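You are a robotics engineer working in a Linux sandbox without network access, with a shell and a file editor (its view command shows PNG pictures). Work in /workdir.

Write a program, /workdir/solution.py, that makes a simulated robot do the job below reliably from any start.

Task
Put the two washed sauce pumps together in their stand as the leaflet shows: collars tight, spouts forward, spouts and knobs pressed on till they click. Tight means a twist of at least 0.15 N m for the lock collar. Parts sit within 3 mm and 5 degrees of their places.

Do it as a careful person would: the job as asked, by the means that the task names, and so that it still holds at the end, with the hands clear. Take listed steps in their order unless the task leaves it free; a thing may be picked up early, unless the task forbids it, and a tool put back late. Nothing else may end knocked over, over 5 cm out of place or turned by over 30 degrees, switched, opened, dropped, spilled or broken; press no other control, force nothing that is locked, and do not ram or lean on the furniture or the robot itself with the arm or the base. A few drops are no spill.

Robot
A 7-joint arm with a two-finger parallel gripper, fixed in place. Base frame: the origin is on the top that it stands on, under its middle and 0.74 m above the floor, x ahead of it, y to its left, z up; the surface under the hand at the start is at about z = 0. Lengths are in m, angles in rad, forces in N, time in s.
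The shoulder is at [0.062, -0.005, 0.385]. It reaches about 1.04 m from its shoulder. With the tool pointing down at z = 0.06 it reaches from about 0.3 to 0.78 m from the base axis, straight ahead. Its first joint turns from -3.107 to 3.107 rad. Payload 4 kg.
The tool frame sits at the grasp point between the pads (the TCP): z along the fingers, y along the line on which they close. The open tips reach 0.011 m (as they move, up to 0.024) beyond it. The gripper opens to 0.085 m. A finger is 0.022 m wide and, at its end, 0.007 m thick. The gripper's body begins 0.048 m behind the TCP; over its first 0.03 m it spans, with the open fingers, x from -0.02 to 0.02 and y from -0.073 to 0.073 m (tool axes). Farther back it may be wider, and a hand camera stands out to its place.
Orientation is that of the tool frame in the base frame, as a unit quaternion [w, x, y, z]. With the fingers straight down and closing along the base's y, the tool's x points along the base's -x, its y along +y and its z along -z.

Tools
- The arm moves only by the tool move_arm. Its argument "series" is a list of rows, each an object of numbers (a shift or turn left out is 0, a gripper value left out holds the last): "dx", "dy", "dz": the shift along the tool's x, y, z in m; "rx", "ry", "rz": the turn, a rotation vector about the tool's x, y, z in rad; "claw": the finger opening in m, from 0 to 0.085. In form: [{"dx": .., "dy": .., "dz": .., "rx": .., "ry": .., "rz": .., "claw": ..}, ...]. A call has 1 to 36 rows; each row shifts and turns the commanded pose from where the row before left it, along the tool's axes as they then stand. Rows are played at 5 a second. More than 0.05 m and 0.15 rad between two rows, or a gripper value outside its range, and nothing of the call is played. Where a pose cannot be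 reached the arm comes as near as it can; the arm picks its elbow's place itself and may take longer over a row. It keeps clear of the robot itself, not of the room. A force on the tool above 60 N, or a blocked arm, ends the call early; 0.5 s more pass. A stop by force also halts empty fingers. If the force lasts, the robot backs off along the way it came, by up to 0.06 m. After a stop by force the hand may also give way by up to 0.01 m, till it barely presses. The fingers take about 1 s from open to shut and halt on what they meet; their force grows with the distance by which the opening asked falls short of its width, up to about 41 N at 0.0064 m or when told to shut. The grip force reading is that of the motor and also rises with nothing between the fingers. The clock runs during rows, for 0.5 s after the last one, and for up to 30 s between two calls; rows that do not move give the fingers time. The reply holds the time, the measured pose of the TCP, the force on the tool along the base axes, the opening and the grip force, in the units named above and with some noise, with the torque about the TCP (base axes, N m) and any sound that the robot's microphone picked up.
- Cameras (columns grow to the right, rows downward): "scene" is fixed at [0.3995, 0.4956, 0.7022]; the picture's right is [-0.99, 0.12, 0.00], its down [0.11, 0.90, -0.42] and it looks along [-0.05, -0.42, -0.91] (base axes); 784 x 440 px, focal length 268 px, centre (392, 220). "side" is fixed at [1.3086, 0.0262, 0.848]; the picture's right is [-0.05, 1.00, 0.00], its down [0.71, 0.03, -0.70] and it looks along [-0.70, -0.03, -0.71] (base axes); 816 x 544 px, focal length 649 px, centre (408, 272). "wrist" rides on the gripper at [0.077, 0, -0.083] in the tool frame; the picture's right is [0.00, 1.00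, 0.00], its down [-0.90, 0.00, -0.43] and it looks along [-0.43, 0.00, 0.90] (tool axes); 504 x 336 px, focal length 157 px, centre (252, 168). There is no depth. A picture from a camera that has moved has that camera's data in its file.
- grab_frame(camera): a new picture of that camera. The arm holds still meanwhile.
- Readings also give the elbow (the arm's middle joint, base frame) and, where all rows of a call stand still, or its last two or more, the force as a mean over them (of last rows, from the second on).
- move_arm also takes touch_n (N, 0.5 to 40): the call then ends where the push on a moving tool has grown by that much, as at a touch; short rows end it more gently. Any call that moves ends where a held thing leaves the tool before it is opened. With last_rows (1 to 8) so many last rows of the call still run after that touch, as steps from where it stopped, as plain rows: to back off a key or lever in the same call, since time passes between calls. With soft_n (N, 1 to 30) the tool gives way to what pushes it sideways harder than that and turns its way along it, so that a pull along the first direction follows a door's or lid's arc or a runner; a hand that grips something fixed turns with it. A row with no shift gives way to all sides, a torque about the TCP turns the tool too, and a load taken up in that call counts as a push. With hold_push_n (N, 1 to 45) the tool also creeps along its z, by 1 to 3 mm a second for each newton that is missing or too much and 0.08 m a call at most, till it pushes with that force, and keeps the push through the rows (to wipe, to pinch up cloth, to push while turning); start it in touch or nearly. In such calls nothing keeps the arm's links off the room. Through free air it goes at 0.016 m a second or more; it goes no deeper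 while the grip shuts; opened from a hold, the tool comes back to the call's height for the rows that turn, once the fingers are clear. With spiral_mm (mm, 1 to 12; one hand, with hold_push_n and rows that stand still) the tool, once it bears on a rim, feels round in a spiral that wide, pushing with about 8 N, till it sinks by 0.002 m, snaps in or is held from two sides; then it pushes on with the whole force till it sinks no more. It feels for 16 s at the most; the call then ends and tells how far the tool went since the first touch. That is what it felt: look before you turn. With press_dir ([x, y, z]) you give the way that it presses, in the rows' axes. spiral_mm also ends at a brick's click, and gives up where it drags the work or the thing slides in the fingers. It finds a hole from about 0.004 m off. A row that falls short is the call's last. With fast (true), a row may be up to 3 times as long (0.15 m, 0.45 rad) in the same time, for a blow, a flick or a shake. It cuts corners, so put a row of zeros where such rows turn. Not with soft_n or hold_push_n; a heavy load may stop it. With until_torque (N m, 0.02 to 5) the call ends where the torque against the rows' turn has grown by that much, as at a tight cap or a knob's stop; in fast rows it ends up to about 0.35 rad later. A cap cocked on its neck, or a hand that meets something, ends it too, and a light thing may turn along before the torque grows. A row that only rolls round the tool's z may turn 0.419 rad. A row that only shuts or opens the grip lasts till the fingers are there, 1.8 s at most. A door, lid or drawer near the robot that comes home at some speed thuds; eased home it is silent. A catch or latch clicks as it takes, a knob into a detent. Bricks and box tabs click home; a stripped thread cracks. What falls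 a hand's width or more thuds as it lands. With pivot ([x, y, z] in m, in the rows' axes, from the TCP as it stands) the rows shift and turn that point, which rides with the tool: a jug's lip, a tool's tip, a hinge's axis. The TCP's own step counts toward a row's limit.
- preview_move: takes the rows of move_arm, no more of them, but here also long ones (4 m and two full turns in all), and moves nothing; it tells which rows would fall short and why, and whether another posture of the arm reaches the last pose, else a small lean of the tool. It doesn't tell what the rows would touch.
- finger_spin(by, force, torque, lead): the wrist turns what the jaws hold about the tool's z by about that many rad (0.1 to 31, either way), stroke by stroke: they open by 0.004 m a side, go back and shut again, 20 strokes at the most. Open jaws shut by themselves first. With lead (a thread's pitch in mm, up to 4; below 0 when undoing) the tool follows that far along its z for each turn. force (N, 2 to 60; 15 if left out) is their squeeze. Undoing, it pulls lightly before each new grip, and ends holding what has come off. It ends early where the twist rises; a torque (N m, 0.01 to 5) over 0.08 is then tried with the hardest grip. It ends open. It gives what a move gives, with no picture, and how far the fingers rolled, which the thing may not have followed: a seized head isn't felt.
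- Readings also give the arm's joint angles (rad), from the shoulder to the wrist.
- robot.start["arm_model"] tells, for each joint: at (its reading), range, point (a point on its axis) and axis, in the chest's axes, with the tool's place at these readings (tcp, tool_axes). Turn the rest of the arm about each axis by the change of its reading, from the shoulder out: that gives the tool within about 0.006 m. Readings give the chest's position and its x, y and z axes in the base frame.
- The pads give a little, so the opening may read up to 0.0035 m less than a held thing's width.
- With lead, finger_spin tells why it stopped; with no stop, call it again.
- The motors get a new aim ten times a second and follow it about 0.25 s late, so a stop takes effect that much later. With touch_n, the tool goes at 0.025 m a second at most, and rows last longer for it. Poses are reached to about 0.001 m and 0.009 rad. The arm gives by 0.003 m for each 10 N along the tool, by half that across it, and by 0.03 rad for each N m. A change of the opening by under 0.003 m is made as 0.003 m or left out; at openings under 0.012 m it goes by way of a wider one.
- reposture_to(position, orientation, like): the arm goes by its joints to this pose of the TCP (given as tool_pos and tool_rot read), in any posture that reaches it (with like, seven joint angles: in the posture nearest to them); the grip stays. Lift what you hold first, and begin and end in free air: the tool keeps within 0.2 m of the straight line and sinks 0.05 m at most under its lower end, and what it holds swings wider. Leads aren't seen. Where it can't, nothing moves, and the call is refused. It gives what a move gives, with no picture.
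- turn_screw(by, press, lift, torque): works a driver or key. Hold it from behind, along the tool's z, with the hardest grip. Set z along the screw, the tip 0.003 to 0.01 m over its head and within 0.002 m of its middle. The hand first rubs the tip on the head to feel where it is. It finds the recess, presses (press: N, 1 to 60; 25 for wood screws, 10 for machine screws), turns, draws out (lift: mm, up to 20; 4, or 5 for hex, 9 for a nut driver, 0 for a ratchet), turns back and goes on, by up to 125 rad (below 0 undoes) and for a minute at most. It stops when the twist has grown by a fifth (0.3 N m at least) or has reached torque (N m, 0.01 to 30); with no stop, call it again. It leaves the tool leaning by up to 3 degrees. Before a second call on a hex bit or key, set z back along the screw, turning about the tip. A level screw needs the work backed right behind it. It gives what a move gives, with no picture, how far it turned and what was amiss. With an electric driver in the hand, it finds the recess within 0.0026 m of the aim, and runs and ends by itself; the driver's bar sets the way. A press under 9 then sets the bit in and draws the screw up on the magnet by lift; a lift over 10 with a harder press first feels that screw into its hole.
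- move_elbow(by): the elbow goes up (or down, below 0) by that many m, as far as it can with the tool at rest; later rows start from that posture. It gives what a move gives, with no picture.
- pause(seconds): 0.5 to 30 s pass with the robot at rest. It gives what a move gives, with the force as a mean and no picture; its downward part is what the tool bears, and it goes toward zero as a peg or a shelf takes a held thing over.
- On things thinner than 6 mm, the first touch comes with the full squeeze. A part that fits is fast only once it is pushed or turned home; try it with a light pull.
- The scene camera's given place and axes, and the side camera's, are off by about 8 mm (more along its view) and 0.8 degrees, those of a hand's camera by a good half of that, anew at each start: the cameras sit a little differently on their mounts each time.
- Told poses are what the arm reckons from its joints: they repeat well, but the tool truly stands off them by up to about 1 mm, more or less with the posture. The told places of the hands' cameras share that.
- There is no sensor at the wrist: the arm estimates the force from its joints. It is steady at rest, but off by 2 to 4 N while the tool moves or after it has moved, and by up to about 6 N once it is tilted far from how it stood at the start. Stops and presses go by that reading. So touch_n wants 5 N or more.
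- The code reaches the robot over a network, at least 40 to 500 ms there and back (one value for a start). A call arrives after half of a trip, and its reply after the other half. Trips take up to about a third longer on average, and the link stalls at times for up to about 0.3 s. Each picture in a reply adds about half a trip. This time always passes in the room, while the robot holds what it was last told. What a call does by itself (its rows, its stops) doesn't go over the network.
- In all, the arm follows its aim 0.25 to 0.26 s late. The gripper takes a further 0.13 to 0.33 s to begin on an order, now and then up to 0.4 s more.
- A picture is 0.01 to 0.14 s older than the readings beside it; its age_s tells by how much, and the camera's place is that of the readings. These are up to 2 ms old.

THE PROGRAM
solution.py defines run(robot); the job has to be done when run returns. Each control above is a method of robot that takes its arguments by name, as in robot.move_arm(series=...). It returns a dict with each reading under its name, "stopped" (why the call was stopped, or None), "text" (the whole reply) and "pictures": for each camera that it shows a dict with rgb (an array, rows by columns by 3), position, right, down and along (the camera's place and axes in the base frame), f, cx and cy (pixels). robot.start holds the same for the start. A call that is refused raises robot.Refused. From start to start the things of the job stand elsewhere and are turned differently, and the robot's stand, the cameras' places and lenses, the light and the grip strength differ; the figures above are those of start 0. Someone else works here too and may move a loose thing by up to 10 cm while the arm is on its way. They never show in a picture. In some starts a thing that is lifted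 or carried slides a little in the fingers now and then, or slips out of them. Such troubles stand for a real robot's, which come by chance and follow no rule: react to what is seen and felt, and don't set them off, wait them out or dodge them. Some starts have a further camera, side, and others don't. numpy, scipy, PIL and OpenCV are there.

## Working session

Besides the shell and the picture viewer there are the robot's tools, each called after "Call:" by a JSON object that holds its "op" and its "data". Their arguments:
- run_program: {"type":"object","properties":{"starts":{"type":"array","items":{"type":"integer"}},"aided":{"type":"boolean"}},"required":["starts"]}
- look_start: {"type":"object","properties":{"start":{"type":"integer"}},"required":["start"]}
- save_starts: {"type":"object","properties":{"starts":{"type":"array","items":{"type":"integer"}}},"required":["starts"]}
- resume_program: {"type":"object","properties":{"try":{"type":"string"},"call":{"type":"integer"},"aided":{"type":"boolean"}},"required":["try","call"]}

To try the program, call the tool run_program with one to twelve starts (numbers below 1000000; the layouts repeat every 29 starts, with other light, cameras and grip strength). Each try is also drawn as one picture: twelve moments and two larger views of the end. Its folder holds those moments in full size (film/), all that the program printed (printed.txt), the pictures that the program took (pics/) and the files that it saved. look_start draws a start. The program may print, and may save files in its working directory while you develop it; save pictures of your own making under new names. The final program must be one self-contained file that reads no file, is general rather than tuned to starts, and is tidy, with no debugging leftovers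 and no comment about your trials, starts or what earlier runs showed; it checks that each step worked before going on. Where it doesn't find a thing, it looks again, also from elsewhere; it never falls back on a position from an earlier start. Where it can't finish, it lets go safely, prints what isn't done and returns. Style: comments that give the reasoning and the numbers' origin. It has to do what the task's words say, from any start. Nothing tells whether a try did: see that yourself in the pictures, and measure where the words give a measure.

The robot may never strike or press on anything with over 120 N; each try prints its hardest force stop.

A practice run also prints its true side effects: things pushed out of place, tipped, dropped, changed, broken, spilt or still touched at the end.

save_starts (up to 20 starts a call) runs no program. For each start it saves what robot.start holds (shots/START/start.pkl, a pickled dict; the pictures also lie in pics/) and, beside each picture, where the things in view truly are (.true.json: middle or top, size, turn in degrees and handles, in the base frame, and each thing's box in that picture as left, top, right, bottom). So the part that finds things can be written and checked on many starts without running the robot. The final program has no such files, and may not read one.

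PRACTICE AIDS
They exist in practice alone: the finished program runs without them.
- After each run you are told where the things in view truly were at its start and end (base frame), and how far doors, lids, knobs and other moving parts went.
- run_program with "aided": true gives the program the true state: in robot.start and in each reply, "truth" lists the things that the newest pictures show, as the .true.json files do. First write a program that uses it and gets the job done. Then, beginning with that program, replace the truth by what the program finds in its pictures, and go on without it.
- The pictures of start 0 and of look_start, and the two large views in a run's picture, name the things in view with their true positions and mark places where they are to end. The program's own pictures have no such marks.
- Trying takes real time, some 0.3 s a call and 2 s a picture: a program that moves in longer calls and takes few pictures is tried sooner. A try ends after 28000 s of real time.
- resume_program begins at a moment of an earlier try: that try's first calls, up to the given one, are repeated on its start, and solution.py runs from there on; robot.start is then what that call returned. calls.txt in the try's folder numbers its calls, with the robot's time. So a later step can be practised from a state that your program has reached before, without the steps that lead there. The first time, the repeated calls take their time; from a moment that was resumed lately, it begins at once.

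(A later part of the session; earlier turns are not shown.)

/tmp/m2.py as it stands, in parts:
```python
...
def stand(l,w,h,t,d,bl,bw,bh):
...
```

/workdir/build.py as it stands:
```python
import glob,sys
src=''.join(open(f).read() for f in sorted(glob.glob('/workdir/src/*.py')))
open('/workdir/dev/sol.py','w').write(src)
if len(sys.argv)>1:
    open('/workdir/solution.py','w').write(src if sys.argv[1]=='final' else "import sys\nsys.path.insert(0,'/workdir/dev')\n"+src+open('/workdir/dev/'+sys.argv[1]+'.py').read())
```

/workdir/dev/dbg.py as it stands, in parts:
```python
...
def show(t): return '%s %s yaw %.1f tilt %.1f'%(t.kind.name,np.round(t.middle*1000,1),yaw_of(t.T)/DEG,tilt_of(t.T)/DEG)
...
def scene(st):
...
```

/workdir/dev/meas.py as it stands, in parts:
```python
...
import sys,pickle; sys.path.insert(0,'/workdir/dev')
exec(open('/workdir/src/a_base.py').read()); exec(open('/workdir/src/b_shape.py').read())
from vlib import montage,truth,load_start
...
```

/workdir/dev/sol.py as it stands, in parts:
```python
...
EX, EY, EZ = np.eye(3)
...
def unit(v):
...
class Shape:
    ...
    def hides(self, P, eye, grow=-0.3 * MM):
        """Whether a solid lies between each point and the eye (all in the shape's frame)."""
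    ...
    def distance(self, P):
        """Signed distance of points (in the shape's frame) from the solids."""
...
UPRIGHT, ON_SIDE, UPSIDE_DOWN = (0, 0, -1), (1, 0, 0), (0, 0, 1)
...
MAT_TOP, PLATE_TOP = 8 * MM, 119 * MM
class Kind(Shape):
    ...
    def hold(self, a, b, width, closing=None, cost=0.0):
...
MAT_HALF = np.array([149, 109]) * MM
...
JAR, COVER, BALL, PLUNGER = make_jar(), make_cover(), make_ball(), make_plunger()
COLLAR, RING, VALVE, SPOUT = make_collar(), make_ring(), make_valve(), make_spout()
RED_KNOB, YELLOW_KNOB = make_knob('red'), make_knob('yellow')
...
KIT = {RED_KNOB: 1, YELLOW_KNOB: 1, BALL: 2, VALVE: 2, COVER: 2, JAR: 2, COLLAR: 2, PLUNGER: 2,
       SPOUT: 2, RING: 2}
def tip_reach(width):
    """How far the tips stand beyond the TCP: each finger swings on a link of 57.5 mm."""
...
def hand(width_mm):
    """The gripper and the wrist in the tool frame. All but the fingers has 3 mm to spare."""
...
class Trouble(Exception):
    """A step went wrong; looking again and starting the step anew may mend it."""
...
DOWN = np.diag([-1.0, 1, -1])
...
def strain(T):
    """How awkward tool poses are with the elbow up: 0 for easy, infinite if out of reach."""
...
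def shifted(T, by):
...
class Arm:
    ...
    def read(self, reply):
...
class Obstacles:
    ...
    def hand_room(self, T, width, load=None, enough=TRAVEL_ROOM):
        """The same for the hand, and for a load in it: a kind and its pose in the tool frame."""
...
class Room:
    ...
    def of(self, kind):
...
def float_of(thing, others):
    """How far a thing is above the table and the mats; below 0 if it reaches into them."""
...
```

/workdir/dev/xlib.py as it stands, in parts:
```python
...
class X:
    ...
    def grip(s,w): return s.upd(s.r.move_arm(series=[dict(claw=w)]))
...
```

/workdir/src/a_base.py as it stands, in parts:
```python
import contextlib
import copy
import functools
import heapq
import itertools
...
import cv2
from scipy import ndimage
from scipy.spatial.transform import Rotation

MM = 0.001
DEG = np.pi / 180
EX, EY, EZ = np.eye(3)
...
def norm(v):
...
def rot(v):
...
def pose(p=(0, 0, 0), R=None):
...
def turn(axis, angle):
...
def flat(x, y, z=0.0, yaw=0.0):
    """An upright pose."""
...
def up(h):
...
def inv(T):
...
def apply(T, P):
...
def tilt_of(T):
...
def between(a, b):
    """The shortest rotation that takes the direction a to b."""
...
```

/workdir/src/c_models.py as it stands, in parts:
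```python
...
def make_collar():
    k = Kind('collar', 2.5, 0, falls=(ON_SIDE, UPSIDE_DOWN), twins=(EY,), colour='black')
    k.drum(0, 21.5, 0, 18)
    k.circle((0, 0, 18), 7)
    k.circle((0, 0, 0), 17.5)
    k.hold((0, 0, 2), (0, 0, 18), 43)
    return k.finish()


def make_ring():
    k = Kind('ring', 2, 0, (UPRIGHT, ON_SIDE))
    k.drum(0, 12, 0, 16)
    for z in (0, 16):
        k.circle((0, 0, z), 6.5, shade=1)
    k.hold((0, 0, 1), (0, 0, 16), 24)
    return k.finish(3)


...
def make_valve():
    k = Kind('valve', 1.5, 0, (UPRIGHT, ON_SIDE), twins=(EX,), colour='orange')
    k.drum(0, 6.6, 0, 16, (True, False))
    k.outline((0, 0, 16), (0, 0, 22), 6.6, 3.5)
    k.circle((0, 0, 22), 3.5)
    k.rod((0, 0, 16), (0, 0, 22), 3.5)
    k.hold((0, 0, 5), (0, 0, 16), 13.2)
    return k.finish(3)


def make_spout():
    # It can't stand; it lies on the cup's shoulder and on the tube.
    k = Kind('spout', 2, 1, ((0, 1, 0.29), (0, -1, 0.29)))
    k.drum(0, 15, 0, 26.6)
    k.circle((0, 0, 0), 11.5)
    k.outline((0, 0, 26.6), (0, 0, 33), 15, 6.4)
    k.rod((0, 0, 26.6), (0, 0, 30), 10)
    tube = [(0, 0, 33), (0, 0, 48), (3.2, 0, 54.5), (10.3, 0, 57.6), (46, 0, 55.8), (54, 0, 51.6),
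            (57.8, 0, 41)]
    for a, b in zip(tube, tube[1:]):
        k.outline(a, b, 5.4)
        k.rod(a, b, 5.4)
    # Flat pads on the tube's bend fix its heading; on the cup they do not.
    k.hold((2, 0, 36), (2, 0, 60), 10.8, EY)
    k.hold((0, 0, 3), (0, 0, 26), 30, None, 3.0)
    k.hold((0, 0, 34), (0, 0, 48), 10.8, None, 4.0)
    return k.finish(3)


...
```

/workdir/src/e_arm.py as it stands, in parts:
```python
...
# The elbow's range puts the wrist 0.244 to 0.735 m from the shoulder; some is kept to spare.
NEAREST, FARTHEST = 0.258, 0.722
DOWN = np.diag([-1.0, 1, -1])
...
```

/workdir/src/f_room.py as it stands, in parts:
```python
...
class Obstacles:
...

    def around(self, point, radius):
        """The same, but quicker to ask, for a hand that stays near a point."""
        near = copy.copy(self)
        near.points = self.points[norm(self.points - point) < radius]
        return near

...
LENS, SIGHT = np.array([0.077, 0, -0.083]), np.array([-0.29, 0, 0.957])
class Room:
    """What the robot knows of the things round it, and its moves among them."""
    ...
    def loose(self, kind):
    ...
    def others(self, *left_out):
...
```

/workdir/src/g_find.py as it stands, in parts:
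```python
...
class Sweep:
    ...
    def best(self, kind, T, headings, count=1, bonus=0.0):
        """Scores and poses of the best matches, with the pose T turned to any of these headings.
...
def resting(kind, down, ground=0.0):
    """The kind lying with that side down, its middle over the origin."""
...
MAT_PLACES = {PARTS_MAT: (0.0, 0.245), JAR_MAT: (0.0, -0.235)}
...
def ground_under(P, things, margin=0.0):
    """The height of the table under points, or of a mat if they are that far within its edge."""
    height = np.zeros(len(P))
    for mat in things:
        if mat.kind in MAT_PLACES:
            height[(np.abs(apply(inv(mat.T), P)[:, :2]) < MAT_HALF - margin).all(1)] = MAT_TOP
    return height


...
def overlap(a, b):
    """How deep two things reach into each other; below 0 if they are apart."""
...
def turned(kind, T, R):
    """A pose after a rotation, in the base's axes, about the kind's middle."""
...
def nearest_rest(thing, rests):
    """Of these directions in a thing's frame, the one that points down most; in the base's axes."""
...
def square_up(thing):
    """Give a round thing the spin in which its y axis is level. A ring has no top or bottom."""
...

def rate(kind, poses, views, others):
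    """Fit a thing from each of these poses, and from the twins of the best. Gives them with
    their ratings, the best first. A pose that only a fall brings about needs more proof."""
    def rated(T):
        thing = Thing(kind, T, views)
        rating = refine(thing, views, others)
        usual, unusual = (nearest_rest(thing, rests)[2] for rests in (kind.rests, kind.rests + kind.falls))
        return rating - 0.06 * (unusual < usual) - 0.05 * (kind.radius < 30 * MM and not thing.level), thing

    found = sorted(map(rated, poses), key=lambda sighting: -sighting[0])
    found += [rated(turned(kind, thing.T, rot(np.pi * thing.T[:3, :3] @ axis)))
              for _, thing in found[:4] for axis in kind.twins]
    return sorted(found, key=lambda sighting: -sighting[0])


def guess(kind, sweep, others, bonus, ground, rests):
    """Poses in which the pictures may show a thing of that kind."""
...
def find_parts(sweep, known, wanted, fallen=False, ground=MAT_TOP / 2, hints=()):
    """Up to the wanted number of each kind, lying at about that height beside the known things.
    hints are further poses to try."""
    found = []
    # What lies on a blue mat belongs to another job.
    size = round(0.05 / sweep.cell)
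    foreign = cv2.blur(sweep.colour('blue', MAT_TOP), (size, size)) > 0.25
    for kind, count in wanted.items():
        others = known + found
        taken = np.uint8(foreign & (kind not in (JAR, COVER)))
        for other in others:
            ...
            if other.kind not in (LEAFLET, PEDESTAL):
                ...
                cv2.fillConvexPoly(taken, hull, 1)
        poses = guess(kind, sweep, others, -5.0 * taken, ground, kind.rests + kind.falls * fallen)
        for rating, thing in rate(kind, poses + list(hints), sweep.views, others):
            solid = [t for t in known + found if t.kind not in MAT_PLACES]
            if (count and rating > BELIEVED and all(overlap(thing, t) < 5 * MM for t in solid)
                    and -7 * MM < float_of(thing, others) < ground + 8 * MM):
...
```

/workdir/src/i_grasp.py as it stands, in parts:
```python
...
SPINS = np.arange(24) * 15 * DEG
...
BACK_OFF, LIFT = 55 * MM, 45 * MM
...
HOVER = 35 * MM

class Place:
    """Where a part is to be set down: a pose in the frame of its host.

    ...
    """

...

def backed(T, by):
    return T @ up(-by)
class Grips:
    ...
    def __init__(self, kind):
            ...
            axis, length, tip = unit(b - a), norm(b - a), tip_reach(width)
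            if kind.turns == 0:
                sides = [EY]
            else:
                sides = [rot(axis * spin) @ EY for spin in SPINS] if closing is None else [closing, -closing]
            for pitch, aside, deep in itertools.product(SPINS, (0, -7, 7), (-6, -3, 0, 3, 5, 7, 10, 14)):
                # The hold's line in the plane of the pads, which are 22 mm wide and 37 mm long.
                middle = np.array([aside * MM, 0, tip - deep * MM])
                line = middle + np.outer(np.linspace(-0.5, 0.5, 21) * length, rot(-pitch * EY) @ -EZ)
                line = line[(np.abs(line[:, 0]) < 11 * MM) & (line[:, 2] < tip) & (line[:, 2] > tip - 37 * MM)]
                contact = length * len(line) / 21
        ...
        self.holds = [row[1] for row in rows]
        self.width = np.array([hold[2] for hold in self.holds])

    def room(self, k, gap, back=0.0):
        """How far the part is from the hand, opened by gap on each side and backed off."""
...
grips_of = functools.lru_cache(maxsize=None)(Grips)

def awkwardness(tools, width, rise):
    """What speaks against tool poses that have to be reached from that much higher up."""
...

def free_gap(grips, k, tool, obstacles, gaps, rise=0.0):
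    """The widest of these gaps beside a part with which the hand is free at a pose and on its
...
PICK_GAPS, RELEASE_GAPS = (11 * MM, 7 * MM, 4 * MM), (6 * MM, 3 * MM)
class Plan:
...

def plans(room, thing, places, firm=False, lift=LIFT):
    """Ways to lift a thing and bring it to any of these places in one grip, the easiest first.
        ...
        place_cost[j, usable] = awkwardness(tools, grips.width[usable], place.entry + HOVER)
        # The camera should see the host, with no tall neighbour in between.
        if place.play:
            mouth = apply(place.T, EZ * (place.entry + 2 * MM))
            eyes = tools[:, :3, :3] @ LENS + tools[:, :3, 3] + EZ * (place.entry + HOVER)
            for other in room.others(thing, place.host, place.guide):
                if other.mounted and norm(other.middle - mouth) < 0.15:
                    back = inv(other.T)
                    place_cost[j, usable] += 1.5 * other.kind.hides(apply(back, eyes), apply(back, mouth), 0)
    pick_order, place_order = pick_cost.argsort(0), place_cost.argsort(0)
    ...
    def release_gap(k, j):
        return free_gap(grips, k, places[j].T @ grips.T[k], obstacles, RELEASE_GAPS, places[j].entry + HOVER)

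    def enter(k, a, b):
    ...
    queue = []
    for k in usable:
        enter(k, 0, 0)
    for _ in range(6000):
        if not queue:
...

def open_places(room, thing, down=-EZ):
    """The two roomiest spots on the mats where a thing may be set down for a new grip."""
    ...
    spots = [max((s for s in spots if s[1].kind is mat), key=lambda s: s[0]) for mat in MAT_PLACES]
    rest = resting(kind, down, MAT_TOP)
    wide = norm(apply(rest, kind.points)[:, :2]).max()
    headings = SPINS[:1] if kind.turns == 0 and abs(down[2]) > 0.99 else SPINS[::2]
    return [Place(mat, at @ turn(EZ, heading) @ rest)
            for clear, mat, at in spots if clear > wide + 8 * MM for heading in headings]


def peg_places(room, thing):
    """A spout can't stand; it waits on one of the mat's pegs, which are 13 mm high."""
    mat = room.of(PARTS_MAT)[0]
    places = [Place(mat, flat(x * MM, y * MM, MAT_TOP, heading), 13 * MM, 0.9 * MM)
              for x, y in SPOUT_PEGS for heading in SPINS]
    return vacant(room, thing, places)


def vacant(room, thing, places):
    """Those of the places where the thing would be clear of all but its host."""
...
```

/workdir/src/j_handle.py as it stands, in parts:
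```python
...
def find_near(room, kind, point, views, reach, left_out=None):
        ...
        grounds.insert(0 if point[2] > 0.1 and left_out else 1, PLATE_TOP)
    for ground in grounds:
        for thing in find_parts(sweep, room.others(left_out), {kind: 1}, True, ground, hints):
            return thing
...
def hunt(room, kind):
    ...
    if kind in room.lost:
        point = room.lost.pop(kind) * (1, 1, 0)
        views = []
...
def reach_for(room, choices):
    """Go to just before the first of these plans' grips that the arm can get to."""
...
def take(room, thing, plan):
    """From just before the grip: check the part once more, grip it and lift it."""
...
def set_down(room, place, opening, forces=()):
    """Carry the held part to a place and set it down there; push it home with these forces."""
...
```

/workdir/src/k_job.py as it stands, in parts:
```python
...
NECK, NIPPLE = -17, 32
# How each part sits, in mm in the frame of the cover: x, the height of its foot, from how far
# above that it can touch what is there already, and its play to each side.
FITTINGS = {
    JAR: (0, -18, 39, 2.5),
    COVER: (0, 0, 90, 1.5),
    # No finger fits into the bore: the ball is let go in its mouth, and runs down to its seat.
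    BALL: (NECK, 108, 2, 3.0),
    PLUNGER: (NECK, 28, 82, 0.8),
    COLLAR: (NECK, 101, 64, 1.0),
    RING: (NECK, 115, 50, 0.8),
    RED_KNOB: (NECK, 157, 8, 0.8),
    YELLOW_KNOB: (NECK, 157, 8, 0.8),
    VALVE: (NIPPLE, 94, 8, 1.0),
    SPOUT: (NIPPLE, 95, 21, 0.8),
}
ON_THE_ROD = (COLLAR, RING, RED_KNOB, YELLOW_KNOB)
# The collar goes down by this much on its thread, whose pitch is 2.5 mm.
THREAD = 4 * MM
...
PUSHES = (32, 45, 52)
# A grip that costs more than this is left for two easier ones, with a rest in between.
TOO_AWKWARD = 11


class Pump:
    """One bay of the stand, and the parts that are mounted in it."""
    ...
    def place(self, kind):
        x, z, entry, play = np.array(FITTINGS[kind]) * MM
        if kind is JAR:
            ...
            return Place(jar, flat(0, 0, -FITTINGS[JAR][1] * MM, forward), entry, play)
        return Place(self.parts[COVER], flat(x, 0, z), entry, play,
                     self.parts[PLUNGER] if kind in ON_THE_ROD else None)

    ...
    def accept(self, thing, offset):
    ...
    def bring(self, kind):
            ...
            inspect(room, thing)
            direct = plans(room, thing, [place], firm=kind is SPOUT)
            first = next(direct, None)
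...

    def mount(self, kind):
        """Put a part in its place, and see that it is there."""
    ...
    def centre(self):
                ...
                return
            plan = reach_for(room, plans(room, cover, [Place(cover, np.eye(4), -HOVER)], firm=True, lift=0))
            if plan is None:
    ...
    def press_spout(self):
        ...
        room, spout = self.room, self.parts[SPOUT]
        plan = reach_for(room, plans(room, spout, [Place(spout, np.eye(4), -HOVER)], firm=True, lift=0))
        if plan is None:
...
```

```bash
cd /workdir && python3 - <<'EOF'
import re
def sub(path,a,b,n=1):
    s=open(path).read(); assert s.count(a)>=1,(path,a); open(path,'w').write(s.replace(a,b) if n==0 else s.replace(a,b,n))
sub('src/a_base.py','from scipy import ndimage\n','from scipy.spatial import cKDTree\n')
s=open('src/i_grasp.py').read()
a=s.index('class Place:'); b=s.index('def backed(')
s=s[:a]+'''@dataclasses.dataclass
class Place:
    """Where a part is to be set down: a pose in the frame of its host."""

    host: Thing
    offset: np.ndarray
    entry: float = 0.0    # from how far above that pose the two can touch
    play: float = 0.0     # the room to each side on the way in; 0 on open ground
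    slack: float = 0.0    # how far above that pose the part may be let go
    guide: Thing = None   # a rod that the part has to be threaded on first
    firm: bool = False    # whether only the kind's first hold will do
    onward: float = 0.0   # the cost of the rest of the way, if the part only waits here

    @property
    def T(self):
        return self.host.T @ self.offset

    def after(self, motion, **changes):
        return dataclasses.replace(self, offset=self.offset @ motion, **changes)


def likenesses(kind):
    """The turns of a part, in its own frame, that change nothing."""
    return [turn(EZ, angle) for angle in SPINS[::24 // (kind.turns or 24)]]


def alike(kind, T):
    """All poses that a part may be taken to have: a ball has no axis, and a ring no top."""
    poses = [T @ like for like in likenesses(kind)]
    if kind is BALL:
        poses += [turned(kind, P, rot(lean * DEG * P[:3, 1])) for P in poses for lean in (-40, -20, 20, 40)]
    if kind is RING and tilt_of(T) > 60 * DEG:
        poses += [turned(kind, P, rot(np.pi * P[:3, 0])) for P in poses]
    return np.array(poses)


'''+s[b:]
a=s.index('            for pitch, aside, deep in'); b=s.index('                # The hold\'s line in the plane')
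s=s[:a]+'''            # A small part that lies has to be pinched by a corner of the pads, so the steps are finer.
            small = kind in (VALVE, RING)
            asides = (0, -5, 5, -8, 8) if small else (0, -7, 7)
            depths = np.arange(-3, 11, 1.5) if small else (-6, -3, 0, 3, 5, 7, 10, 14)
            for pitch, aside, deep in itertools.product(SPINS, asides, depths):
'''+s[b:]
s=s.replace('''        self.width = np.array([hold[2] for hold in self.holds])
''','''        self.width = np.array([hold[2] for hold in self.holds])
        self.firm = np.array([hold is kind.holds[0] for hold in self.holds])
''')
a=s.index('def awkwardness('); b=s.index('def free_gap(')
s=s[:a]+'''# Balls that lie within the hand (x, y, z, radius): a quick way to rule out most poses.
HAND_CORE = np.array([(0, 0, -139, 47), (0, 0, -258, 58), (0, 0, -67, 23), (0, 46, -67, 23), (0, -46, -67, 23),
                      (85, 0, -95, 16), (60, 29, -150, 20), (60, -29, -150, 20), (-45, 0, -95, 15)]) * MM


def awkwardness(tools, width, rise, obstacles):
    """What speaks against tool poses that have to be reached from that much higher up."""
    lean = 1 + tools[..., 2, 2]
    # The fingers' lowest corner has to stay above the table; at 80 degrees of lean the hand does not.
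    low = (tools[..., 2, 3] + tools[..., 2, 2] * tip_reach(width) - np.abs(tools[..., 2, 0]) * 11 * MM
           - np.abs(tools[..., 2, 1]) * (width / 2 + 10 * MM))
    cost = np.where((low < MM) | (lean > 0.85), np.inf, 6 * lean)
    there = tools[np.isfinite(cost)]
    raised, back = there.copy(), there.copy()
    raised[:, 2, 3] += rise
    back[:, :3, 3] -= BACK_OFF * there[:, :3, 2]
    cost[np.isfinite(cost)] += np.max([strain(T) for T in (there, raised, back)], 0)
    for *centre, radius in HAND_CORE:
        P = tools[np.isfinite(cost)][:, :3] @ (*centre, 1)
        hit = (P[:, 2] < radius) | np.isfinite(obstacles.tree.query(P, distance_upper_bound=radius)[0])
        cost[np.isfinite(cost)] += np.where(hit, np.inf, 0)
    return cost


def place_costs(grips, place, obstacles, usable=True):
    """What speaks against each grip at a place."""
    usable = usable & (grips.firm | (not place.firm))
    cost = np.full(len(grips.T), np.inf)
    cost[usable] = place.onward + awkwardness(shifted(place.T, EZ * place.slack) @ grips.T[usable],
                                              grips.width[usable], place.entry + HOVER, obstacles)
    return cost


'''+s[b:]
a=s.index('def plans('); b=s.index("        # The camera should see the host")
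s=s[:a]+'''def plans(room, thing, places, lift=LIFT):
    """Ways to lift a thing and bring it to any of these places in one grip, the easiest first."""
    kind, grips, obstacles = thing.kind, grips_of(thing.kind), room.obstacles(thing)
    parts = alike(kind, thing.T)
    places = [place.after(like) for place in places for like in likenesses(kind)]
    picks = parts[:, None] @ grips.T
    pick_cost = awkwardness(picks, grips.width, lift, obstacles)
    pick_cost += 0.1 * (3 - np.sum(picks[..., :3, :3] * room.arm.T[:3, :3], (-1, -2)))
    place_cost = np.array([place_costs(grips, place, obstacles, np.isfinite(pick_cost.min(0))) for place in places])
    for place, cost in zip(places, place_cost):
'''+s[b:]
s=s.replace('''            eyes = tools[:, :3, :3] @ LENS + tools[:, :3, 3] + EZ * (place.entry + HOVER)
''','''            eyes = (place.T @ grips.T[np.isfinite(cost)])[:, :3] @ (*LENS, 1) + EZ * (place.entry + HOVER)
''')
s=s.replace("place_cost[j, usable] += 1.5 * other.kind.hides(","cost[np.isfinite(cost)] += 1.5 * other.kind.hides(")
s=s.replace("        return free_gap(grips, k, places[j].T @ grips.T[k], obstacles, RELEASE_GAPS, places[j].entry + HOVER)",
"""        tool = shifted(places[j].T, EZ * places[j].slack) @ grips.T[k]
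        return free_gap(grips, k, tool, obstacles, RELEASE_GAPS, places[j].entry + HOVER)""")
s=s.replace("    for k in usable:\n        enter(k, 0, 0)\n    for _ in range(6000):","    for k in range(len(grips.T)):\n        enter(k, 0, 0)\n    for _ in range(12000):")
a=s.index('def open_places(')
s=s[:a]+'''# Setting a part down and taking it anew costs as much as a rather awkward grip.
REGRIP = 5


def leading_to(room, thing, rests, goals):
    """Those of the rests from which one grip seems to take a thing to any of the goals, each
    with the cost of that."""
    kind, grips, obstacles = thing.kind, grips_of(thing.kind), room.obstacles(thing)
    ahead = np.min([place_costs(grips, goal.after(like), obstacles) + grips.cost
                    for goal in goals for like in likenesses(kind)], 0, initial=np.inf)
    usable = np.isfinite(ahead)
    for rest in rests if usable.any() else ():
        tools = alike(kind, rest.T)[:, None] @ grips.T[usable]
        cost = awkwardness(tools, grips.width[usable], LIFT, obstacles) + ahead[usable]
        if np.isfinite(cost).any():
            yield dataclasses.replace(rest, onward=rest.onward + REGRIP + cost.min())


'''+s[a:]
open('src/i_grasp.py','w').write(s)
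sub('src/a_base.py','import copy\n','import copy\nimport dataclasses\n')
sub('src/f_room.py','''    def around(self, point, radius):''','''    @functools.cached_property
    def tree(self):
        return cKDTree(self.points)

    def around(self, point, radius):''')

s=open('src/k_job.py').read()
a=s.index('# How each part sits'); b=s.index('ON_THE_ROD')
s=s[:a]+'''# How each part sits, in mm in the frame of the cover: x, the height of its foot, from how far
# above that it can touch what is there already, its play to each side, and from how far up it
# finds its seat by itself.
FITTINGS = {
    JAR: (0, -18, 39, 2.5, 0),
    COVER: (0, 0, 90, 1.5, 0),
    # No finger fits into the bore: the ball is let go in its mouth, and runs down to its seat.
    BALL: (NECK, 108, 2, 3.0, 0),
    PLUNGER: (NECK, 28, 82, 0.8, 0),
    COLLAR: (NECK, 101, 64, 1.0, 0),
    RING: (NECK, 115, 50, 0.8, 2.5),
    RED_KNOB: (NECK, 157, 8, 0.8, 0),
    YELLOW_KNOB: (NECK, 157, 8, 0.8, 0),
    VALVE: (NIPPLE, 94, 8, 1.0, 2.5),
    SPOUT: (NIPPLE, 95, 21, 0.8, 0),
}
'''+s[b:]
s=s.replace('''# A grip that costs more than this is left for two easier ones, with a rest in between.
TOO_AWKWARD = 11
''','')
s=s.replace("x, z, entry, play = np.array","x, z, entry, play, slack = np.array")
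s=s.replace('''flat(x, 0, z), entry, play,
                     self.parts[PLUNGER] if kind in ON_THE_ROD else None)''','''flat(x, 0, z), entry, play, slack,
                     self.parts[PLUNGER] if kind in ON_THE_ROD else None, kind is SPOUT)''')
a=s.index("            direct = plans(room, thing, [place], firm"); b=s.index("    def mount(self")
s=s[:a]+'''            plan = reach_for(room, self.ways(thing, place))
            if plan is None:
                raise Trouble(f'no grip on the {kind.name} was found')
            take(room, thing, plan)
            there = not plan.place.onward
            set_down(room, plan.place, plan.release, PUSHES if there and kind is SPOUT else ())
            if there:
                return thing
            thing.failures = 0
        raise Trouble(f'the {kind.name} could not be turned the right way up')

    def ways(self, thing, place):
        """Plans that take a thing to its place, or to a rest on the way there; the easiest first."""
        room, kind = self.room, thing.kind
        yield from itertools.islice(itertools.takewhile(lambda plan: plan.cost < REGRIP + 2,
                                                        plans(room, thing, [place])), 4)
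        if kind is SPOUT:
            # It may also wait on its own nipple, turned aside; but there it might click on too soon.
            aside = [place.after(turn(EZ, spin), firm=False, onward=REGRIP) for spin in SPINS]
            ready = vacant(room, thing, peg_places(room) + aside)
        else:
            ready = open_places(room, thing, UPRIGHT)
        ready = list(leading_to(room, thing, ready, [place]))
        # Where the hand can't get at it the right way, it first has to be laid down another way.
        lying = [rest for down in kind.rests + kind.falls if down[2] > -0.99
                 for rest in open_places(room, thing, down)]
        yield from plans(room, thing, [place] + ready + list(leading_to(room, thing, lying, ready)))

'''+s[b:]
s=s.replace("plans(room, cover, [Place(cover, np.eye(4), -HOVER)], firm=True, lift=0)","plans(room, cover, [Place(cover, np.eye(4), -HOVER, firm=True)], lift=0)")
s=s.replace("plans(room, spout, [Place(spout, np.eye(4), -HOVER)], firm=True, lift=0)","plans(room, spout, [Place(spout, np.eye(4), -HOVER, firm=True)], lift=0)")
open('src/k_job.py','w').write(s)
sub('src/i_grasp.py','''def peg_places(room, thing):''','def peg_places(room):')
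sub('src/i_grasp.py','''    places = [Place(mat, flat(x * MM, y * MM, MAT_TOP, heading), 13 * MM, 0.9 * MM)
              for x, y in SPOUT_PEGS for heading in SPINS]
    return vacant(room, thing, places)
''','''    return [Place(mat, flat(x * MM, y * MM, MAT_TOP, heading), 13 * MM, 0.9 * MM, 2.5 * MM)
            for x, y in SPOUT_PEGS for heading in SPINS]
''')
sub('src/i_grasp.py','def open_places(room, thing, down=-EZ):','def open_places(room, thing, down):')
sub('src/i_grasp.py','rest = resting(kind, down, MAT_TOP)','rest = resting(kind, np.array(down, float), MAT_TOP)')
# duplicates, and rests that are allowed
sub('src/g_find.py',"all(overlap(thing, t) < 5 * MM for t in solid)","all(overlap(thing, t) < min(5 * MM, kind.radius / 5) for t in solid)")
s=open('src/g_find.py').read()
s=s.replace('''def rate(kind, poses, views, others):
    """Fit a thing from each of these poses, and from the twins of the best. Gives them with
    their ratings, the best first. A pose that only a fall brings about needs more proof."""
''','''def rate(kind, poses, views, others, rests):
    """Fit a thing from each of these poses, and from the twins of the best. Gives those that are
    near one of the rests, with their ratings, the best first. A pose that only a fall brings
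    about needs more proof."""
''')
s=s.replace('''    return sorted(found, key=lambda sighting: -sighting[0])
''','''    found = [(rating, thing) for rating, thing in found if nearest_rest(thing, rests)[2] < -0.69]
    return sorted(found, key=lambda sighting: -sighting[0])
''')
s=s.replace("usual, unusual = (nearest_rest(thing, rests)[2] for rests in (kind.rests, kind.rests + kind.falls))","usual, unusual = (nearest_rest(thing, some)[2] for some in (kind.rests, rests))")
s=s.replace('''        poses = guess(kind, sweep, others, -5.0 * taken, ground, kind.rests + kind.falls * fallen)
        for rating, thing in rate(kind, poses + list(hints), sweep.views, others):''','''        rests = kind.rests + kind.falls * fallen
        poses = guess(kind, sweep, others, -5.0 * taken, ground, rests)
        for rating, thing in rate(kind, poses + list(hints), sweep.views, others, rests):''')
open('src/g_find.py','w').write(s)
s=open('src/j_handle.py').read()
s=s.replace('''    for ground in grounds:
        for thing in find_parts(sweep, room.others(left_out), {kind: 1}, True, ground, hints):''','''    # Unless one may have fallen, the usual ways to rest are tried first.
    for fallen, ground in itertools.product((False, True)[kind in room.lost:], grounds):
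        for thing in find_parts(sweep, room.others(left_out), {kind: 1}, fallen, ground, hints):''')
s=s.replace("point = room.lost.pop(kind) * (1, 1, 0)","point = room.lost[kind] * (1, 1, 0)")
open('src/j_handle.py','w').write(s)
EOF
cat > dev/t8.py <<'EOF'
from dbg import *
import time,sys,types
def fake(st):
    room=Room.__new__(Room); room.things=scene(st); room.held=None; room.floor=0; room.views=[]
    room.arm=types.SimpleNamespace(T=pose((0.45,0,0.3),rot(np.pi*EZ)@DOWN),width=0.085)
    return room
def lean(T): return np.arccos(np.clip(-T[2,2],-1,1))/DEG+.5
def desc(p,kind): 
    h=[h is p.hold for h in kind.holds].index(True)
    return '%.1f h%d %d/%d g%d/%d'%(p.cost-p.place.onward,h,lean(p.tool),lean(p.place.T@inv(p.part)@p.tool),round((p.opening-p.hold[2])*500),round((p.release-p.hold[2])*500))
if __name__=='__main__':
  for st in map(int,sys.argv[1:]):
    room=fake(st); stand=room.things[0]; out=[]
    for t in list(room.things):
        if t.kind in KIT: square_up(t)
        if t.kind is VALVE and any(o.kind is VALVE and norm(o.middle-t.middle)<0.013 for o in room.things[:room.things.index(t)]): room.things.remove(t)
        if t.kind is COLLAR and t.T[2,2]<0: t.T=turned(COLLAR,t.T,rot(np.pi*EX))
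    pumps=[Pump(room,stand,-0.0488,RED_KNOB),Pump(room,stand,0.0488,YELLOW_KNOB)]; T0=time.time()
    for kind0 in (JAR,COVER,BALL,PLUNGER,COLLAR,RING,None,VALVE,SPOUT):
        for pump in pumps:
            kind=kind0 or pump.knob; place=pump.place(kind)
            if not room.loose(kind): out.append('no '+kind.name); continue
            thing=min(room.loose(kind),key=lambda t:norm(t.middle-place.T[:3,3])); t0=time.time(); where=np.round(apply(inv(stand.T),thing.middle)[:2]*100).astype(int)
            o=' %s %s t%d'%(kind.name,where,tilt_of(thing.T)/DEG)
            for n in range(4):
                p=next(pump.ways(thing,place),None)
                if p is None: o+=' NONE'; n=9; break
                o+=' -> %s %s'%(p.place.host.kind.name[:3]+'%d'%(tilt_of(p.place.T)/DEG+.5) if p.place.onward else '',desc(p,kind)); thing.T=p.place.T
                if not p.place.onward: break
            if n or p.cost>6: out.append(o+' %.0fs'%(time.time()-t0))
            thing.T=place.T; pump.accept(thing,place.offset if kind is not BALL else flat(-0.017,0,0.004))
    print(st,'%.0fs'%(time.time()-T0),'\n   '.join(out),flush=True)
EOF
python3 build.py && cd dev && (timeout 550 python3 t8.py 0 1 2 3 4 5 6 > /tmp/t8a.txt 2>&1 & timeout 550 python3 t8.py 7 8 9 10 11 12 23 > /tmp/t8b.txt 2>&1; wait); cat /tmp/t8a.txt /tmp/t8b.txt
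```

```text
0 9s no valve
    spout [-2 50] t100 NONE 4s
1 12s  spout [18 32] t102 -> par106 3.2 h1 3/1 g11/6 -> cov0 8.3 h1 46/60 g11/6 ->  0.4 h0 15/15 g11/6 6s
    spout [ 1 44] t109 -> cov0 9.7 h1 34/75 g11/6 ->  0.0 h0 0/0 g11/6 3s
2 13s  jar [ 10 -41] t6 ->  9.5 h1 39/45 g11/6 2s
    jar [ -6 -42] t8 ->  9.2 h1 37/45 g11/6 1s
    spout [ 4 37] t104 -> par0 8.1 h1 59/45 g11/6 ->  0.5 h0 15/15 g11/6 3s
    spout [-14  46] t104 -> cov0 8.6 h1 45/60 g11/6 ->  0.5 h0 15/15 g11/6 4s
3 16s  cover [-17 -43] t75 -> jar0 9.9 h1 35/75 g11/6 ->  0.4 h0 15/15 g11/6 3s
    valve [-9 32] t0 NONE 7s
    spout [-2 45] t105 -> cov0 8.8 h1 46/60 g11/6 ->  0.4 h0 15/15 g11/6 4s
4 17s  ring [-9 33] t0 ->  6.4 h0 45/45 g11/6 2s
    valve [16 37] t89 -> par90 0.7 h0 0/0 g11/6 -> par90 0.6 h0 0/0 g11/6 -> par90 0.6 h0 0/0 g11/6 -> par90 0.6 h0 0/0 g11/6 7s
    spout [ 4 46] t103 -> cov0 9.0 h1 44/60 g11/6 ->  1.5 h0 15/15 g11/6 4s
5 23s  cover [  3 -44] t0 ->  12.1 h1 45/45 g7/6 2s
    ball [-13  22] t0 NONE 1s
    spout [15  6] t107 -> par106 3.1 h1 3/1 g11/6 -> cov0 10.0 h1 46/60 g11/6 ->  1.0 h0 0/0 g11/6 10s
    spout [14 48] t105 -> cov0 9.3 h1 48/60 g11/6 ->  1.5 h0 15/15 g11/6 5s
6 9s  valve [-4 10] t89 NONE 1s
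    spout [10 43] t103 -> cov0 9.8 h1 43/60 g11/6 ->  0.4 h0 15/15 g11/6 4s
7 8s  spout [ 8 44] t105 -> cov0 9.7 h1 46/60 g11/6 ->  0.4 h0 15/15 g11/6 3s
8 18s  cover [-18 -40] t84 -> jar0 7.3 h1 39/60 g11/6 ->  0.0 h0 0/0 g11/6 3s
   no valve
    spout [-7 40] t106 -> par0 11.5 h1 48/60 g7/6 ->  1.1 h0 0/0 g11/6 4s
    spout [ 3 43] t106 -> jar106 3.7 h1 18/19 g11/6 -> par0 8.6 h1 46/60 g11/6 ->  0.5 h0 0/0 g11/6 9s
9 10s  jar [  5 -42] t0 -> jar0 10.9 h2 60/60 g11/6 ->  2.5 h6 30/30 g11/6 1s
    spout [-13  43] t110 -> cov0 9.8 h1 36/75 g11/6 ->  0.0 h0 0/0 g11/6 5s
10 11s  ring [-16  14] t89 ->  7.4 h0 30/60 g11/6 4s
   no valve
    spout [-11  43] t107 -> par0 11.6 h1 64/45 g4/6 ->  0.4 h0 15/15 g11/6 4s
11 18s  cover [ 15 -36] t0 ->  10.1 h1 45/45 g11/6 3s
    spout [-5 36] t104 -> par106 3.1 h1 10/1 g11/6 -> cov0 9.0 h1 48/60 g11/6 ->  1.5 h0 15/15 g11/6 8s
    spout [-29  24] t106 -> cov0 9.2 h1 48/60 g11/6 ->  1.5 h0 15/15 g11/6 4s
12 12s  valve [ 3 12] t89 -> par90 2.2 h0 16/15 g11/6 -> par90 0.8 h0 0/0 g11/6 -> par90 0.8 h0 0/0 g11/6 -> par90 0.8 h0 0/0 g11/6 10s
   no spout
23 25s  spout [-3 48] t105 -> jar106 4.2 h1 22/19 g11/6 -> par0 8.7 h1 46/60 g11/6 ->  0.0 h0 0/0 g11/6 11s
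    spout [12 49] t107 -> jar106 8.5 h1 35/31 g4/6 -> par0 8.7 h1 46/60 g11/6 ->  0.0 h0 0/0 g11/6 11s
```

```bash
cd /workdir/dev && cat > t9.py <<'EOF'
from t8 import *
for st,kind,at in ((0,SPOUT,(-2,50)),(3,VALVE,(-9,32)),(5,BALL,(-13,22)),(6,VALVE,(-4,10))):
    room=fake(st); stand=room.things[0]
    t=min(room.of(kind),key=lambda t:norm(apply(inv(stand.T),t.middle)[:2]*100-at)); square_up(t)
    print(st,show(t),'axis',np.round(stand.T[:3,:3].T@t.T[:3,2],2),'float %.1f'%(float_of(t,room.things)*1000))
    for o in room.others(t):
        d=o.kind.distance(apply(inv(o.T)@t.T,kind.points)).min()
        if d<0.06: print('   ',show(o),'%.0f'%(d*1000),np.round(apply(inv(stand.T),o.middle)*1000))
    g=grips_of(kind); P=alike(kind,t.T)[:,None]@g.T; ob=room.obstacles(t); c=awkwardness(P,g.width,LIFT,ob)
    print('   finite',np.isfinite(c).sum(),'of',c.size)
EOF
python3 t9.py
```

```text
0 spout [831.8 383.7  11.4] yaw -168.9 tilt 100.4 axis [-0.88  0.44 -0.18] float -0.9
   finite 0 of 20480
3 valve [257.7 158.4  19. ] yaw 61.2 tilt 0.0 axis [0. 0. 1.] float 0.0
    parts mat [381.  176.   17.5] yaw 45.1 tilt 0.0 0 [  9. 246.  18.]
    spout [284.9 130.6  38.4] yaw 45.5 tilt 0.8 24 [-92. 282.  38.]
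   finite 1067 of 18768
5 ball [340.   22.4  16. ] yaw -180.0 tilt 0.0 axis [0. 0. 1.] float -0.0
    parts mat [415.  146.8  17.5] yaw 45.0 tilt 0.0 -0 [ 10. 250.  18.]
    leaflet [ 365.5 -169.4  134.7] yaw 45.7 tilt 59.3 34 [-249.   62.  135.]
    plunger [359.   56.   75.1] yaw -137.2 tilt 2.4 21 [-94. 226.  75.]
    plunger [400.   13.2  74.7] yaw 179.0 tilt 1.3 42 [-95. 166.  75.]
   finite 140 of 43200
6 valve [447.   43.8   6.4] yaw 135.0 tilt 90.0 axis [-0.  1.  0.] float -0.0
    stand [547.1  -3.5  23.5] yaw 44.8 tilt 0.0 8 [ 0.  0. 24.]
    parts mat [385.  168.   17.5] yaw 49.4 tilt 0.0 8 [  6. 236.  18.]
    yellow knob [398.7 105.1  21.9] yaw 79.2 tilt 2.2 50 [-29. 182.  22.]
    plunger [379.3  34.6  72.7] yaw -171.4 tilt 2.3 44 [-92. 145.  73.]
   finite 34 of 18768
```

```bash
cd /workdir && python3 - <<'EOF'
def sub(path,a,b,n=1):
    s=open(path).read(); assert s.count(a)>=1,(path,a); open(path,'w').write(s.replace(a,b) if n==0 else s.replace(a,b,n))
sub('src/c_models.py',"    k.hold((0, 0, 2), (0, 0, 18), 43)\n","    k.hold((0, 0, 2), (0, 0, 18), 43)\n    k.hold((-20, 0, 9), (20, 0, 9), 18, EZ, 2.0)\n")
sub('src/c_models.py',"    k.hold((0, 0, 1), (0, 0, 16), 24)\n","    k.hold((0, 0, 1), (0, 0, 16), 24)\n    k.hold((-11, 0, 8), (11, 0, 8), 16, EZ, 2.0)\n")
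sub('src/c_models.py',"    k.hold((0, 0, 5), (0, 0, 16), 13.2)\n","    k.hold((0, 0, 5), (0, 0, 16), 13.2)\n    k.hold((-3, 0, 11), (3, 0, 11), 22, EZ, 2.0)\n")
sub('src/c_models.py',"    k.hold((0, 0, 34), (0, 0, 48), 10.8, None, 4.0)\n","""    for down in k.rests:
        k.hold((0, 0, 34), (0, 0, 48), 10.8, EX, 4.0) if down[1] > 0 else None
        k.hold((12, 0, 57.5), (32, 0, 56.5), 10.8, unit(np.cross(down, (20, 0, -1))), 4.0)
""")
sub('src/c_models.py',"""    for down in k.rests:
        k.hold((0, 0, 34), (0, 0, 48), 10.8, EX, 4.0) if down[1] > 0 else None
""","""    k.hold((0, 0, 34), (0, 0, 48), 10.8, EX, 4.0)
    for down in k.rests:
""")
sub('src/i_grasp.py','''            if kind.turns == 0:
                sides = [EY]
            else:
                sides = [rot(axis * spin) @ EY for spin in SPINS] if closing is None else [closing, -closing]
            # A small part that lies has to be pinched by a corner of the pads, so the steps are finer.
            small = kind in (VALVE, RING)
            asides = (0, -5, 5, -8, 8) if small else (0, -7, 7)
            depths = np.arange(-3, 11, 1.5) if small else (-6, -3, 0, 3, 5, 7, 10, 14)
''','''            if closing is None:
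                sides = [rot(axis * spin) @ EY for spin in (SPINS if kind.turns else SPINS[:1])]
            else:
                sides = [closing, -closing]
            # What is thin and lies low has to be pinched by a corner of the pads: the steps are finer.
            thin = 5 * MM < width < 25 * MM and kind is not PLUNGER
            asides = (0, -4, 4, -6, 6, -8, 8) if thin else (0, -7, 7)
            depths = np.arange(-3, 13, 1.5) if thin else (-6, -3, 0, 3, 5, 7, 10, 14)
''')
sub('src/i_grasp.py','''    return [Place(mat, at @ turn(EZ, heading) @ rest)
''','''    return [Place(mat, at @ turn(EZ, heading) @ rest, slack=2 * MM * (kind.radius < 30 * MM))
''')
EOF
python3 build.py; cd dev; cat >> t9.py <<'EOF'
    ok=[(c[i,k]+g.cost[k],i,k,gp) for i,k in zip(*np.nonzero(np.isfinite(c))) if g.room(k,0.6*MM)>=0 for gp in [free_gap(g,k,P[i,k],ob,PICK_GAPS,LIFT)] if gp] 
    ok2=[(c[i,k]+g.cost[k],i,k,gp) for i,k in zip(*np.nonzero(np.isfinite(c))) if g.room(k,0.6*MM)>=0 for gp in [free_gap(g,k,P[i,k],ob,(0.003,),0.0)] if gp] 
    print('   exact',len(ok),len(ok2),[(round(x,1),int(lean(P[i,k])),gp) for x,i,k,gp in sorted(ok or ok2)[:3]])
EOF
python3 t9.py | grep -v "yaw.*\[.*\]$"; python3 t8.py 4 12 0 6
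```

```text
0 spout [831.8 383.7  11.4] yaw -168.9 tilt 100.4 axis [-0.88  0.44 -0.18] float -0.9
   finite 3 of 21932
   exact 1 1 [(np.float64(8.7), 51, 0.004)]
3 valve [257.7 158.4  19. ] yaw 61.2 tilt 0.0 axis [0. 0. 1.] float 0.0
   finite 1639 of 84816
   exact 0 0 []
5 ball [340.   22.4  16. ] yaw -180.0 tilt 0.0 axis [0. 0. 1.] float -0.0
   finite 419 of 141120
   exact 0 0 []
6 valve [447.   43.8   6.4] yaw 135.0 tilt 90.0 axis [-0.  1.  0.] float -0.0
   finite 1038 of 84816
   exact 4 4 [(np.float64(0.7), 0, 0.011), (np.float64(0.8), 0, 0.011), (np.float64(1.4), 0, 0.011)]
4 20s  ring [-9 33] t0 ->  6.3 h0 45/45 g11/6 4s
    valve [16 37] t89 -> par0 8.0 h0 60/30 g11/6 ->  1.3 h0 0/0 g11/6 3s
    spout [ 4 46] t103 -> cov0 9.0 h1 44/60 g11/6 ->  0.5 h0 15/15 g11/6 3s
12 18s  valve [ 3 12] t89 -> par90 2.2 h0 16/15 g11/6 -> par90 0.8 h0 0/0 g11/6 -> par90 0.8 h0 0/0 g11/6 -> par90 0.8 h0 0/0 g11/6 15s
   no spout
0 15s no valve
    spout [-2 50] t100 -> jar106 12.7 h4 51/44 g4/3 -> par0 7.9 h1 46/60 g11/6 ->  0.3 h0 0/0 g11/6 8s
6 8s  valve [-4 10] t89 NONE 1s
    spout [10 43] t103 -> cov0 9.8 h1 43/60 g11/6 ->  0.1 h0 0/0 g11/6 3s
```

```bash
cd /workdir && python3 - <<'EOF'
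def sub(path,a,b,n=1):
    s=open(path).read(); assert s.count(a)>=1,(path,a); open(path,'w').write(s.replace(a,b) if n==0 else s.replace(a,b,n))
sub('src/i_grasp.py','''    cost = np.where((low < MM) | (lean > 0.85), np.inf, 6 * lean)
''','''    low -= ground_under(tools[..., :3, 3] + tools[..., :3, 2] * tip_reach(width)[:, None], obstacles.things)
    cost = np.where((low < MM) | (lean > 0.85), np.inf, 6 * lean)
''')
sub('src/g_find.py','''    height = np.zeros(len(P))
    for mat in things:
        if mat.kind in MAT_PLACES:
            height[(np.abs(apply(inv(mat.T), P)[:, :2]) < MAT_HALF - margin).all(1)] = MAT_TOP''','''    height = np.zeros(np.shape(P)[:-1])
    for mat in things:
        if mat.kind in MAT_PLACES:
            height[(np.abs(apply(inv(mat.T), P)[..., :2]) < MAT_HALF - margin).all(-1)] = MAT_TOP''')
sub('src/e_arm.py','NEAREST, FARTHEST = 0.258, 0.722','NEAREST, FARTHEST = 0.252, 0.725')
EOF
python3 build.py; cd dev; cat > t10.py <<'EOF'
from t8 import *
def built(st,upto):
    room=fake(st); stand=room.things[0]
    for t in room.things:
        if t.kind in KIT: square_up(t)
    pumps=[Pump(room,stand,-0.0488,RED_KNOB),Pump(room,stand,0.0488,YELLOW_KNOB)]
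    for kind0 in (JAR,COVER,BALL,PLUNGER,COLLAR,RING,None,VALVE,SPOUT):
        if kind0 is upto: break
        for pump in pumps:
            kind=kind0 or pump.knob; place=pump.place(kind); thing=room.loose(kind)[0]
            thing.T=place.T; pump.accept(thing,place.offset if kind is not BALL else flat(-0.017,0,0.004))
    return room,stand,pumps
if __name__=='__main__':
  for st,kind,at in ((6,VALVE,(-4,10)),(12,VALVE,(3,12))):
    room,stand,pumps=built(st,kind)
    t=min(room.of(kind),key=lambda t:norm(apply(inv(stand.T),t.middle)[:2]*100-at)); place=pumps[0].place(kind)
    g=grips_of(kind); P=alike(kind,t.T)[:,None]@g.T; ob=room.obstacles(t); c=awkwardness(P,g.width,LIFT,ob)
    ok=[(c[i,k]+g.cost[k],i,k,gp) for i,k in zip(*np.nonzero(np.isfinite(c))) if g.room(k,0.6*MM)>=0 for gp in [free_gap(g,k,P[i,k],ob,PICK_GAPS,LIFT)] if gp] 
    print(st,show(t),np.isfinite(c).sum(),'exact',len(ok),[(round(x,1),int(lean(P[i,k])),gp) for x,i,k,gp in sorted(ok)[:3]])
    ready=open_places(room,t,UPRIGHT); print([np.round(r.T[:3,3],2) for r in ready]); ready=list(leading_to(room,t,ready,[place])); print([r.onward for r in ready])
    ly=list(leading_to(room,t,open_places(room,t,ON_SIDE),ready)); print([round(r.onward,1) for r in ly])
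    for r in ly:
        t.T=r.T; p=next(plans(room,t,ready),None); print(p and desc(p,kind),end='; ')
EOF
python3 t10.py
```

```text
6 valve [447.   43.8   6.4] yaw 135.0 tilt 90.0 93 exact 0 []
[array([0.37, 0.24, 0.01]), array([ 0.77, -0.09,  0.01])]
[np.float64(5.0), np.float64(5.40889008453118)]
[np.float64(16.4), np.float64(16.2), np.float64(16.0), np.float64(16.4)]
None; 6.4 h0 60/30 g11/6; None; 6.6 h0 60/30 g11/6; 12 valve [519.9  67.3   6.8] yaw -41.3 tilt 89.0 99 exact 10 [(np.float64(1.6), 16, 0.011), (np.float64(1.9), 16, 0.011), (np.float64(1.9), 16, 0.011)]
[array([0.4 , 0.21, 0.01]), array([ 0.85, -0.16,  0.01])]
[np.float64(5.0), np.float64(6.727695154586736)]
[np.float64(17.8), np.float64(16.4), np.float64(19.5), np.float64(16.4), np.float64(16.0), np.float64(16.4)]
8.0 h0 60/30 g11/6; None; 9.9 h0 60/30 g11/6; 6.6 h0 60/30 g11/6; None; None; 
```

```bash
cd /workdir/dev; cat > t11.py <<'EOF'
from t10 import *
import collections
room,stand,pumps=built(6,VALVE); kind=VALVE
t=min(room.of(kind),key=lambda t:norm(apply(inv(stand.T),t.middle)[:2]*100-(-4,10)))
g=grips_of(kind); P=alike(kind,t.T)[:,None]@g.T; ob=room.obstacles(t); c=awkwardness(P,g.width,LIFT,ob)
C=collections.Counter()
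for i,k in zip(*np.nonzero(np.isfinite(c))):
    T=P[i,k]; h=hand(round(g.width[k]/MM)); 
    w=min(room.others(t),key=lambda o:h.distance(apply(inv(T)@o.T,o.kind.points)).min())
    d=h.distance(apply(inv(T)@w.T,w.kind.points)).min()
    C[(int(lean(T)),round(g.width[k]*1000),w.kind.name,round(d*1000),round(ob.hand_room(T,g.width[k])*1000,1),round(g.room(k,0.6*MM)*1000,1))]+=1
for k in sorted(C): print(k,C[k])
EOF
python3 t11.py | head -60
```

```text
(30, 13, 'collar', -3, np.float64(-3.3), np.float64(0.4)) 1
(30, 13, 'collar', -2, np.float64(-2.1), np.float64(0.4)) 1
(30, 13, 'parts mat', -3, np.float64(-2.5), np.float64(0.4)) 1
(45, 13, 'parts mat', -6, np.float64(-6.1), np.float64(0.4)) 2
(45, 13, 'parts mat', -6, np.float64(-6.0), np.float64(0.4)) 4
(45, 22, 'stand', -15, np.float64(-14.5), np.float64(0.5)) 44
(45, 22, 'stand', -13, np.float64(-13.0), np.float64(0.5)) 40
```

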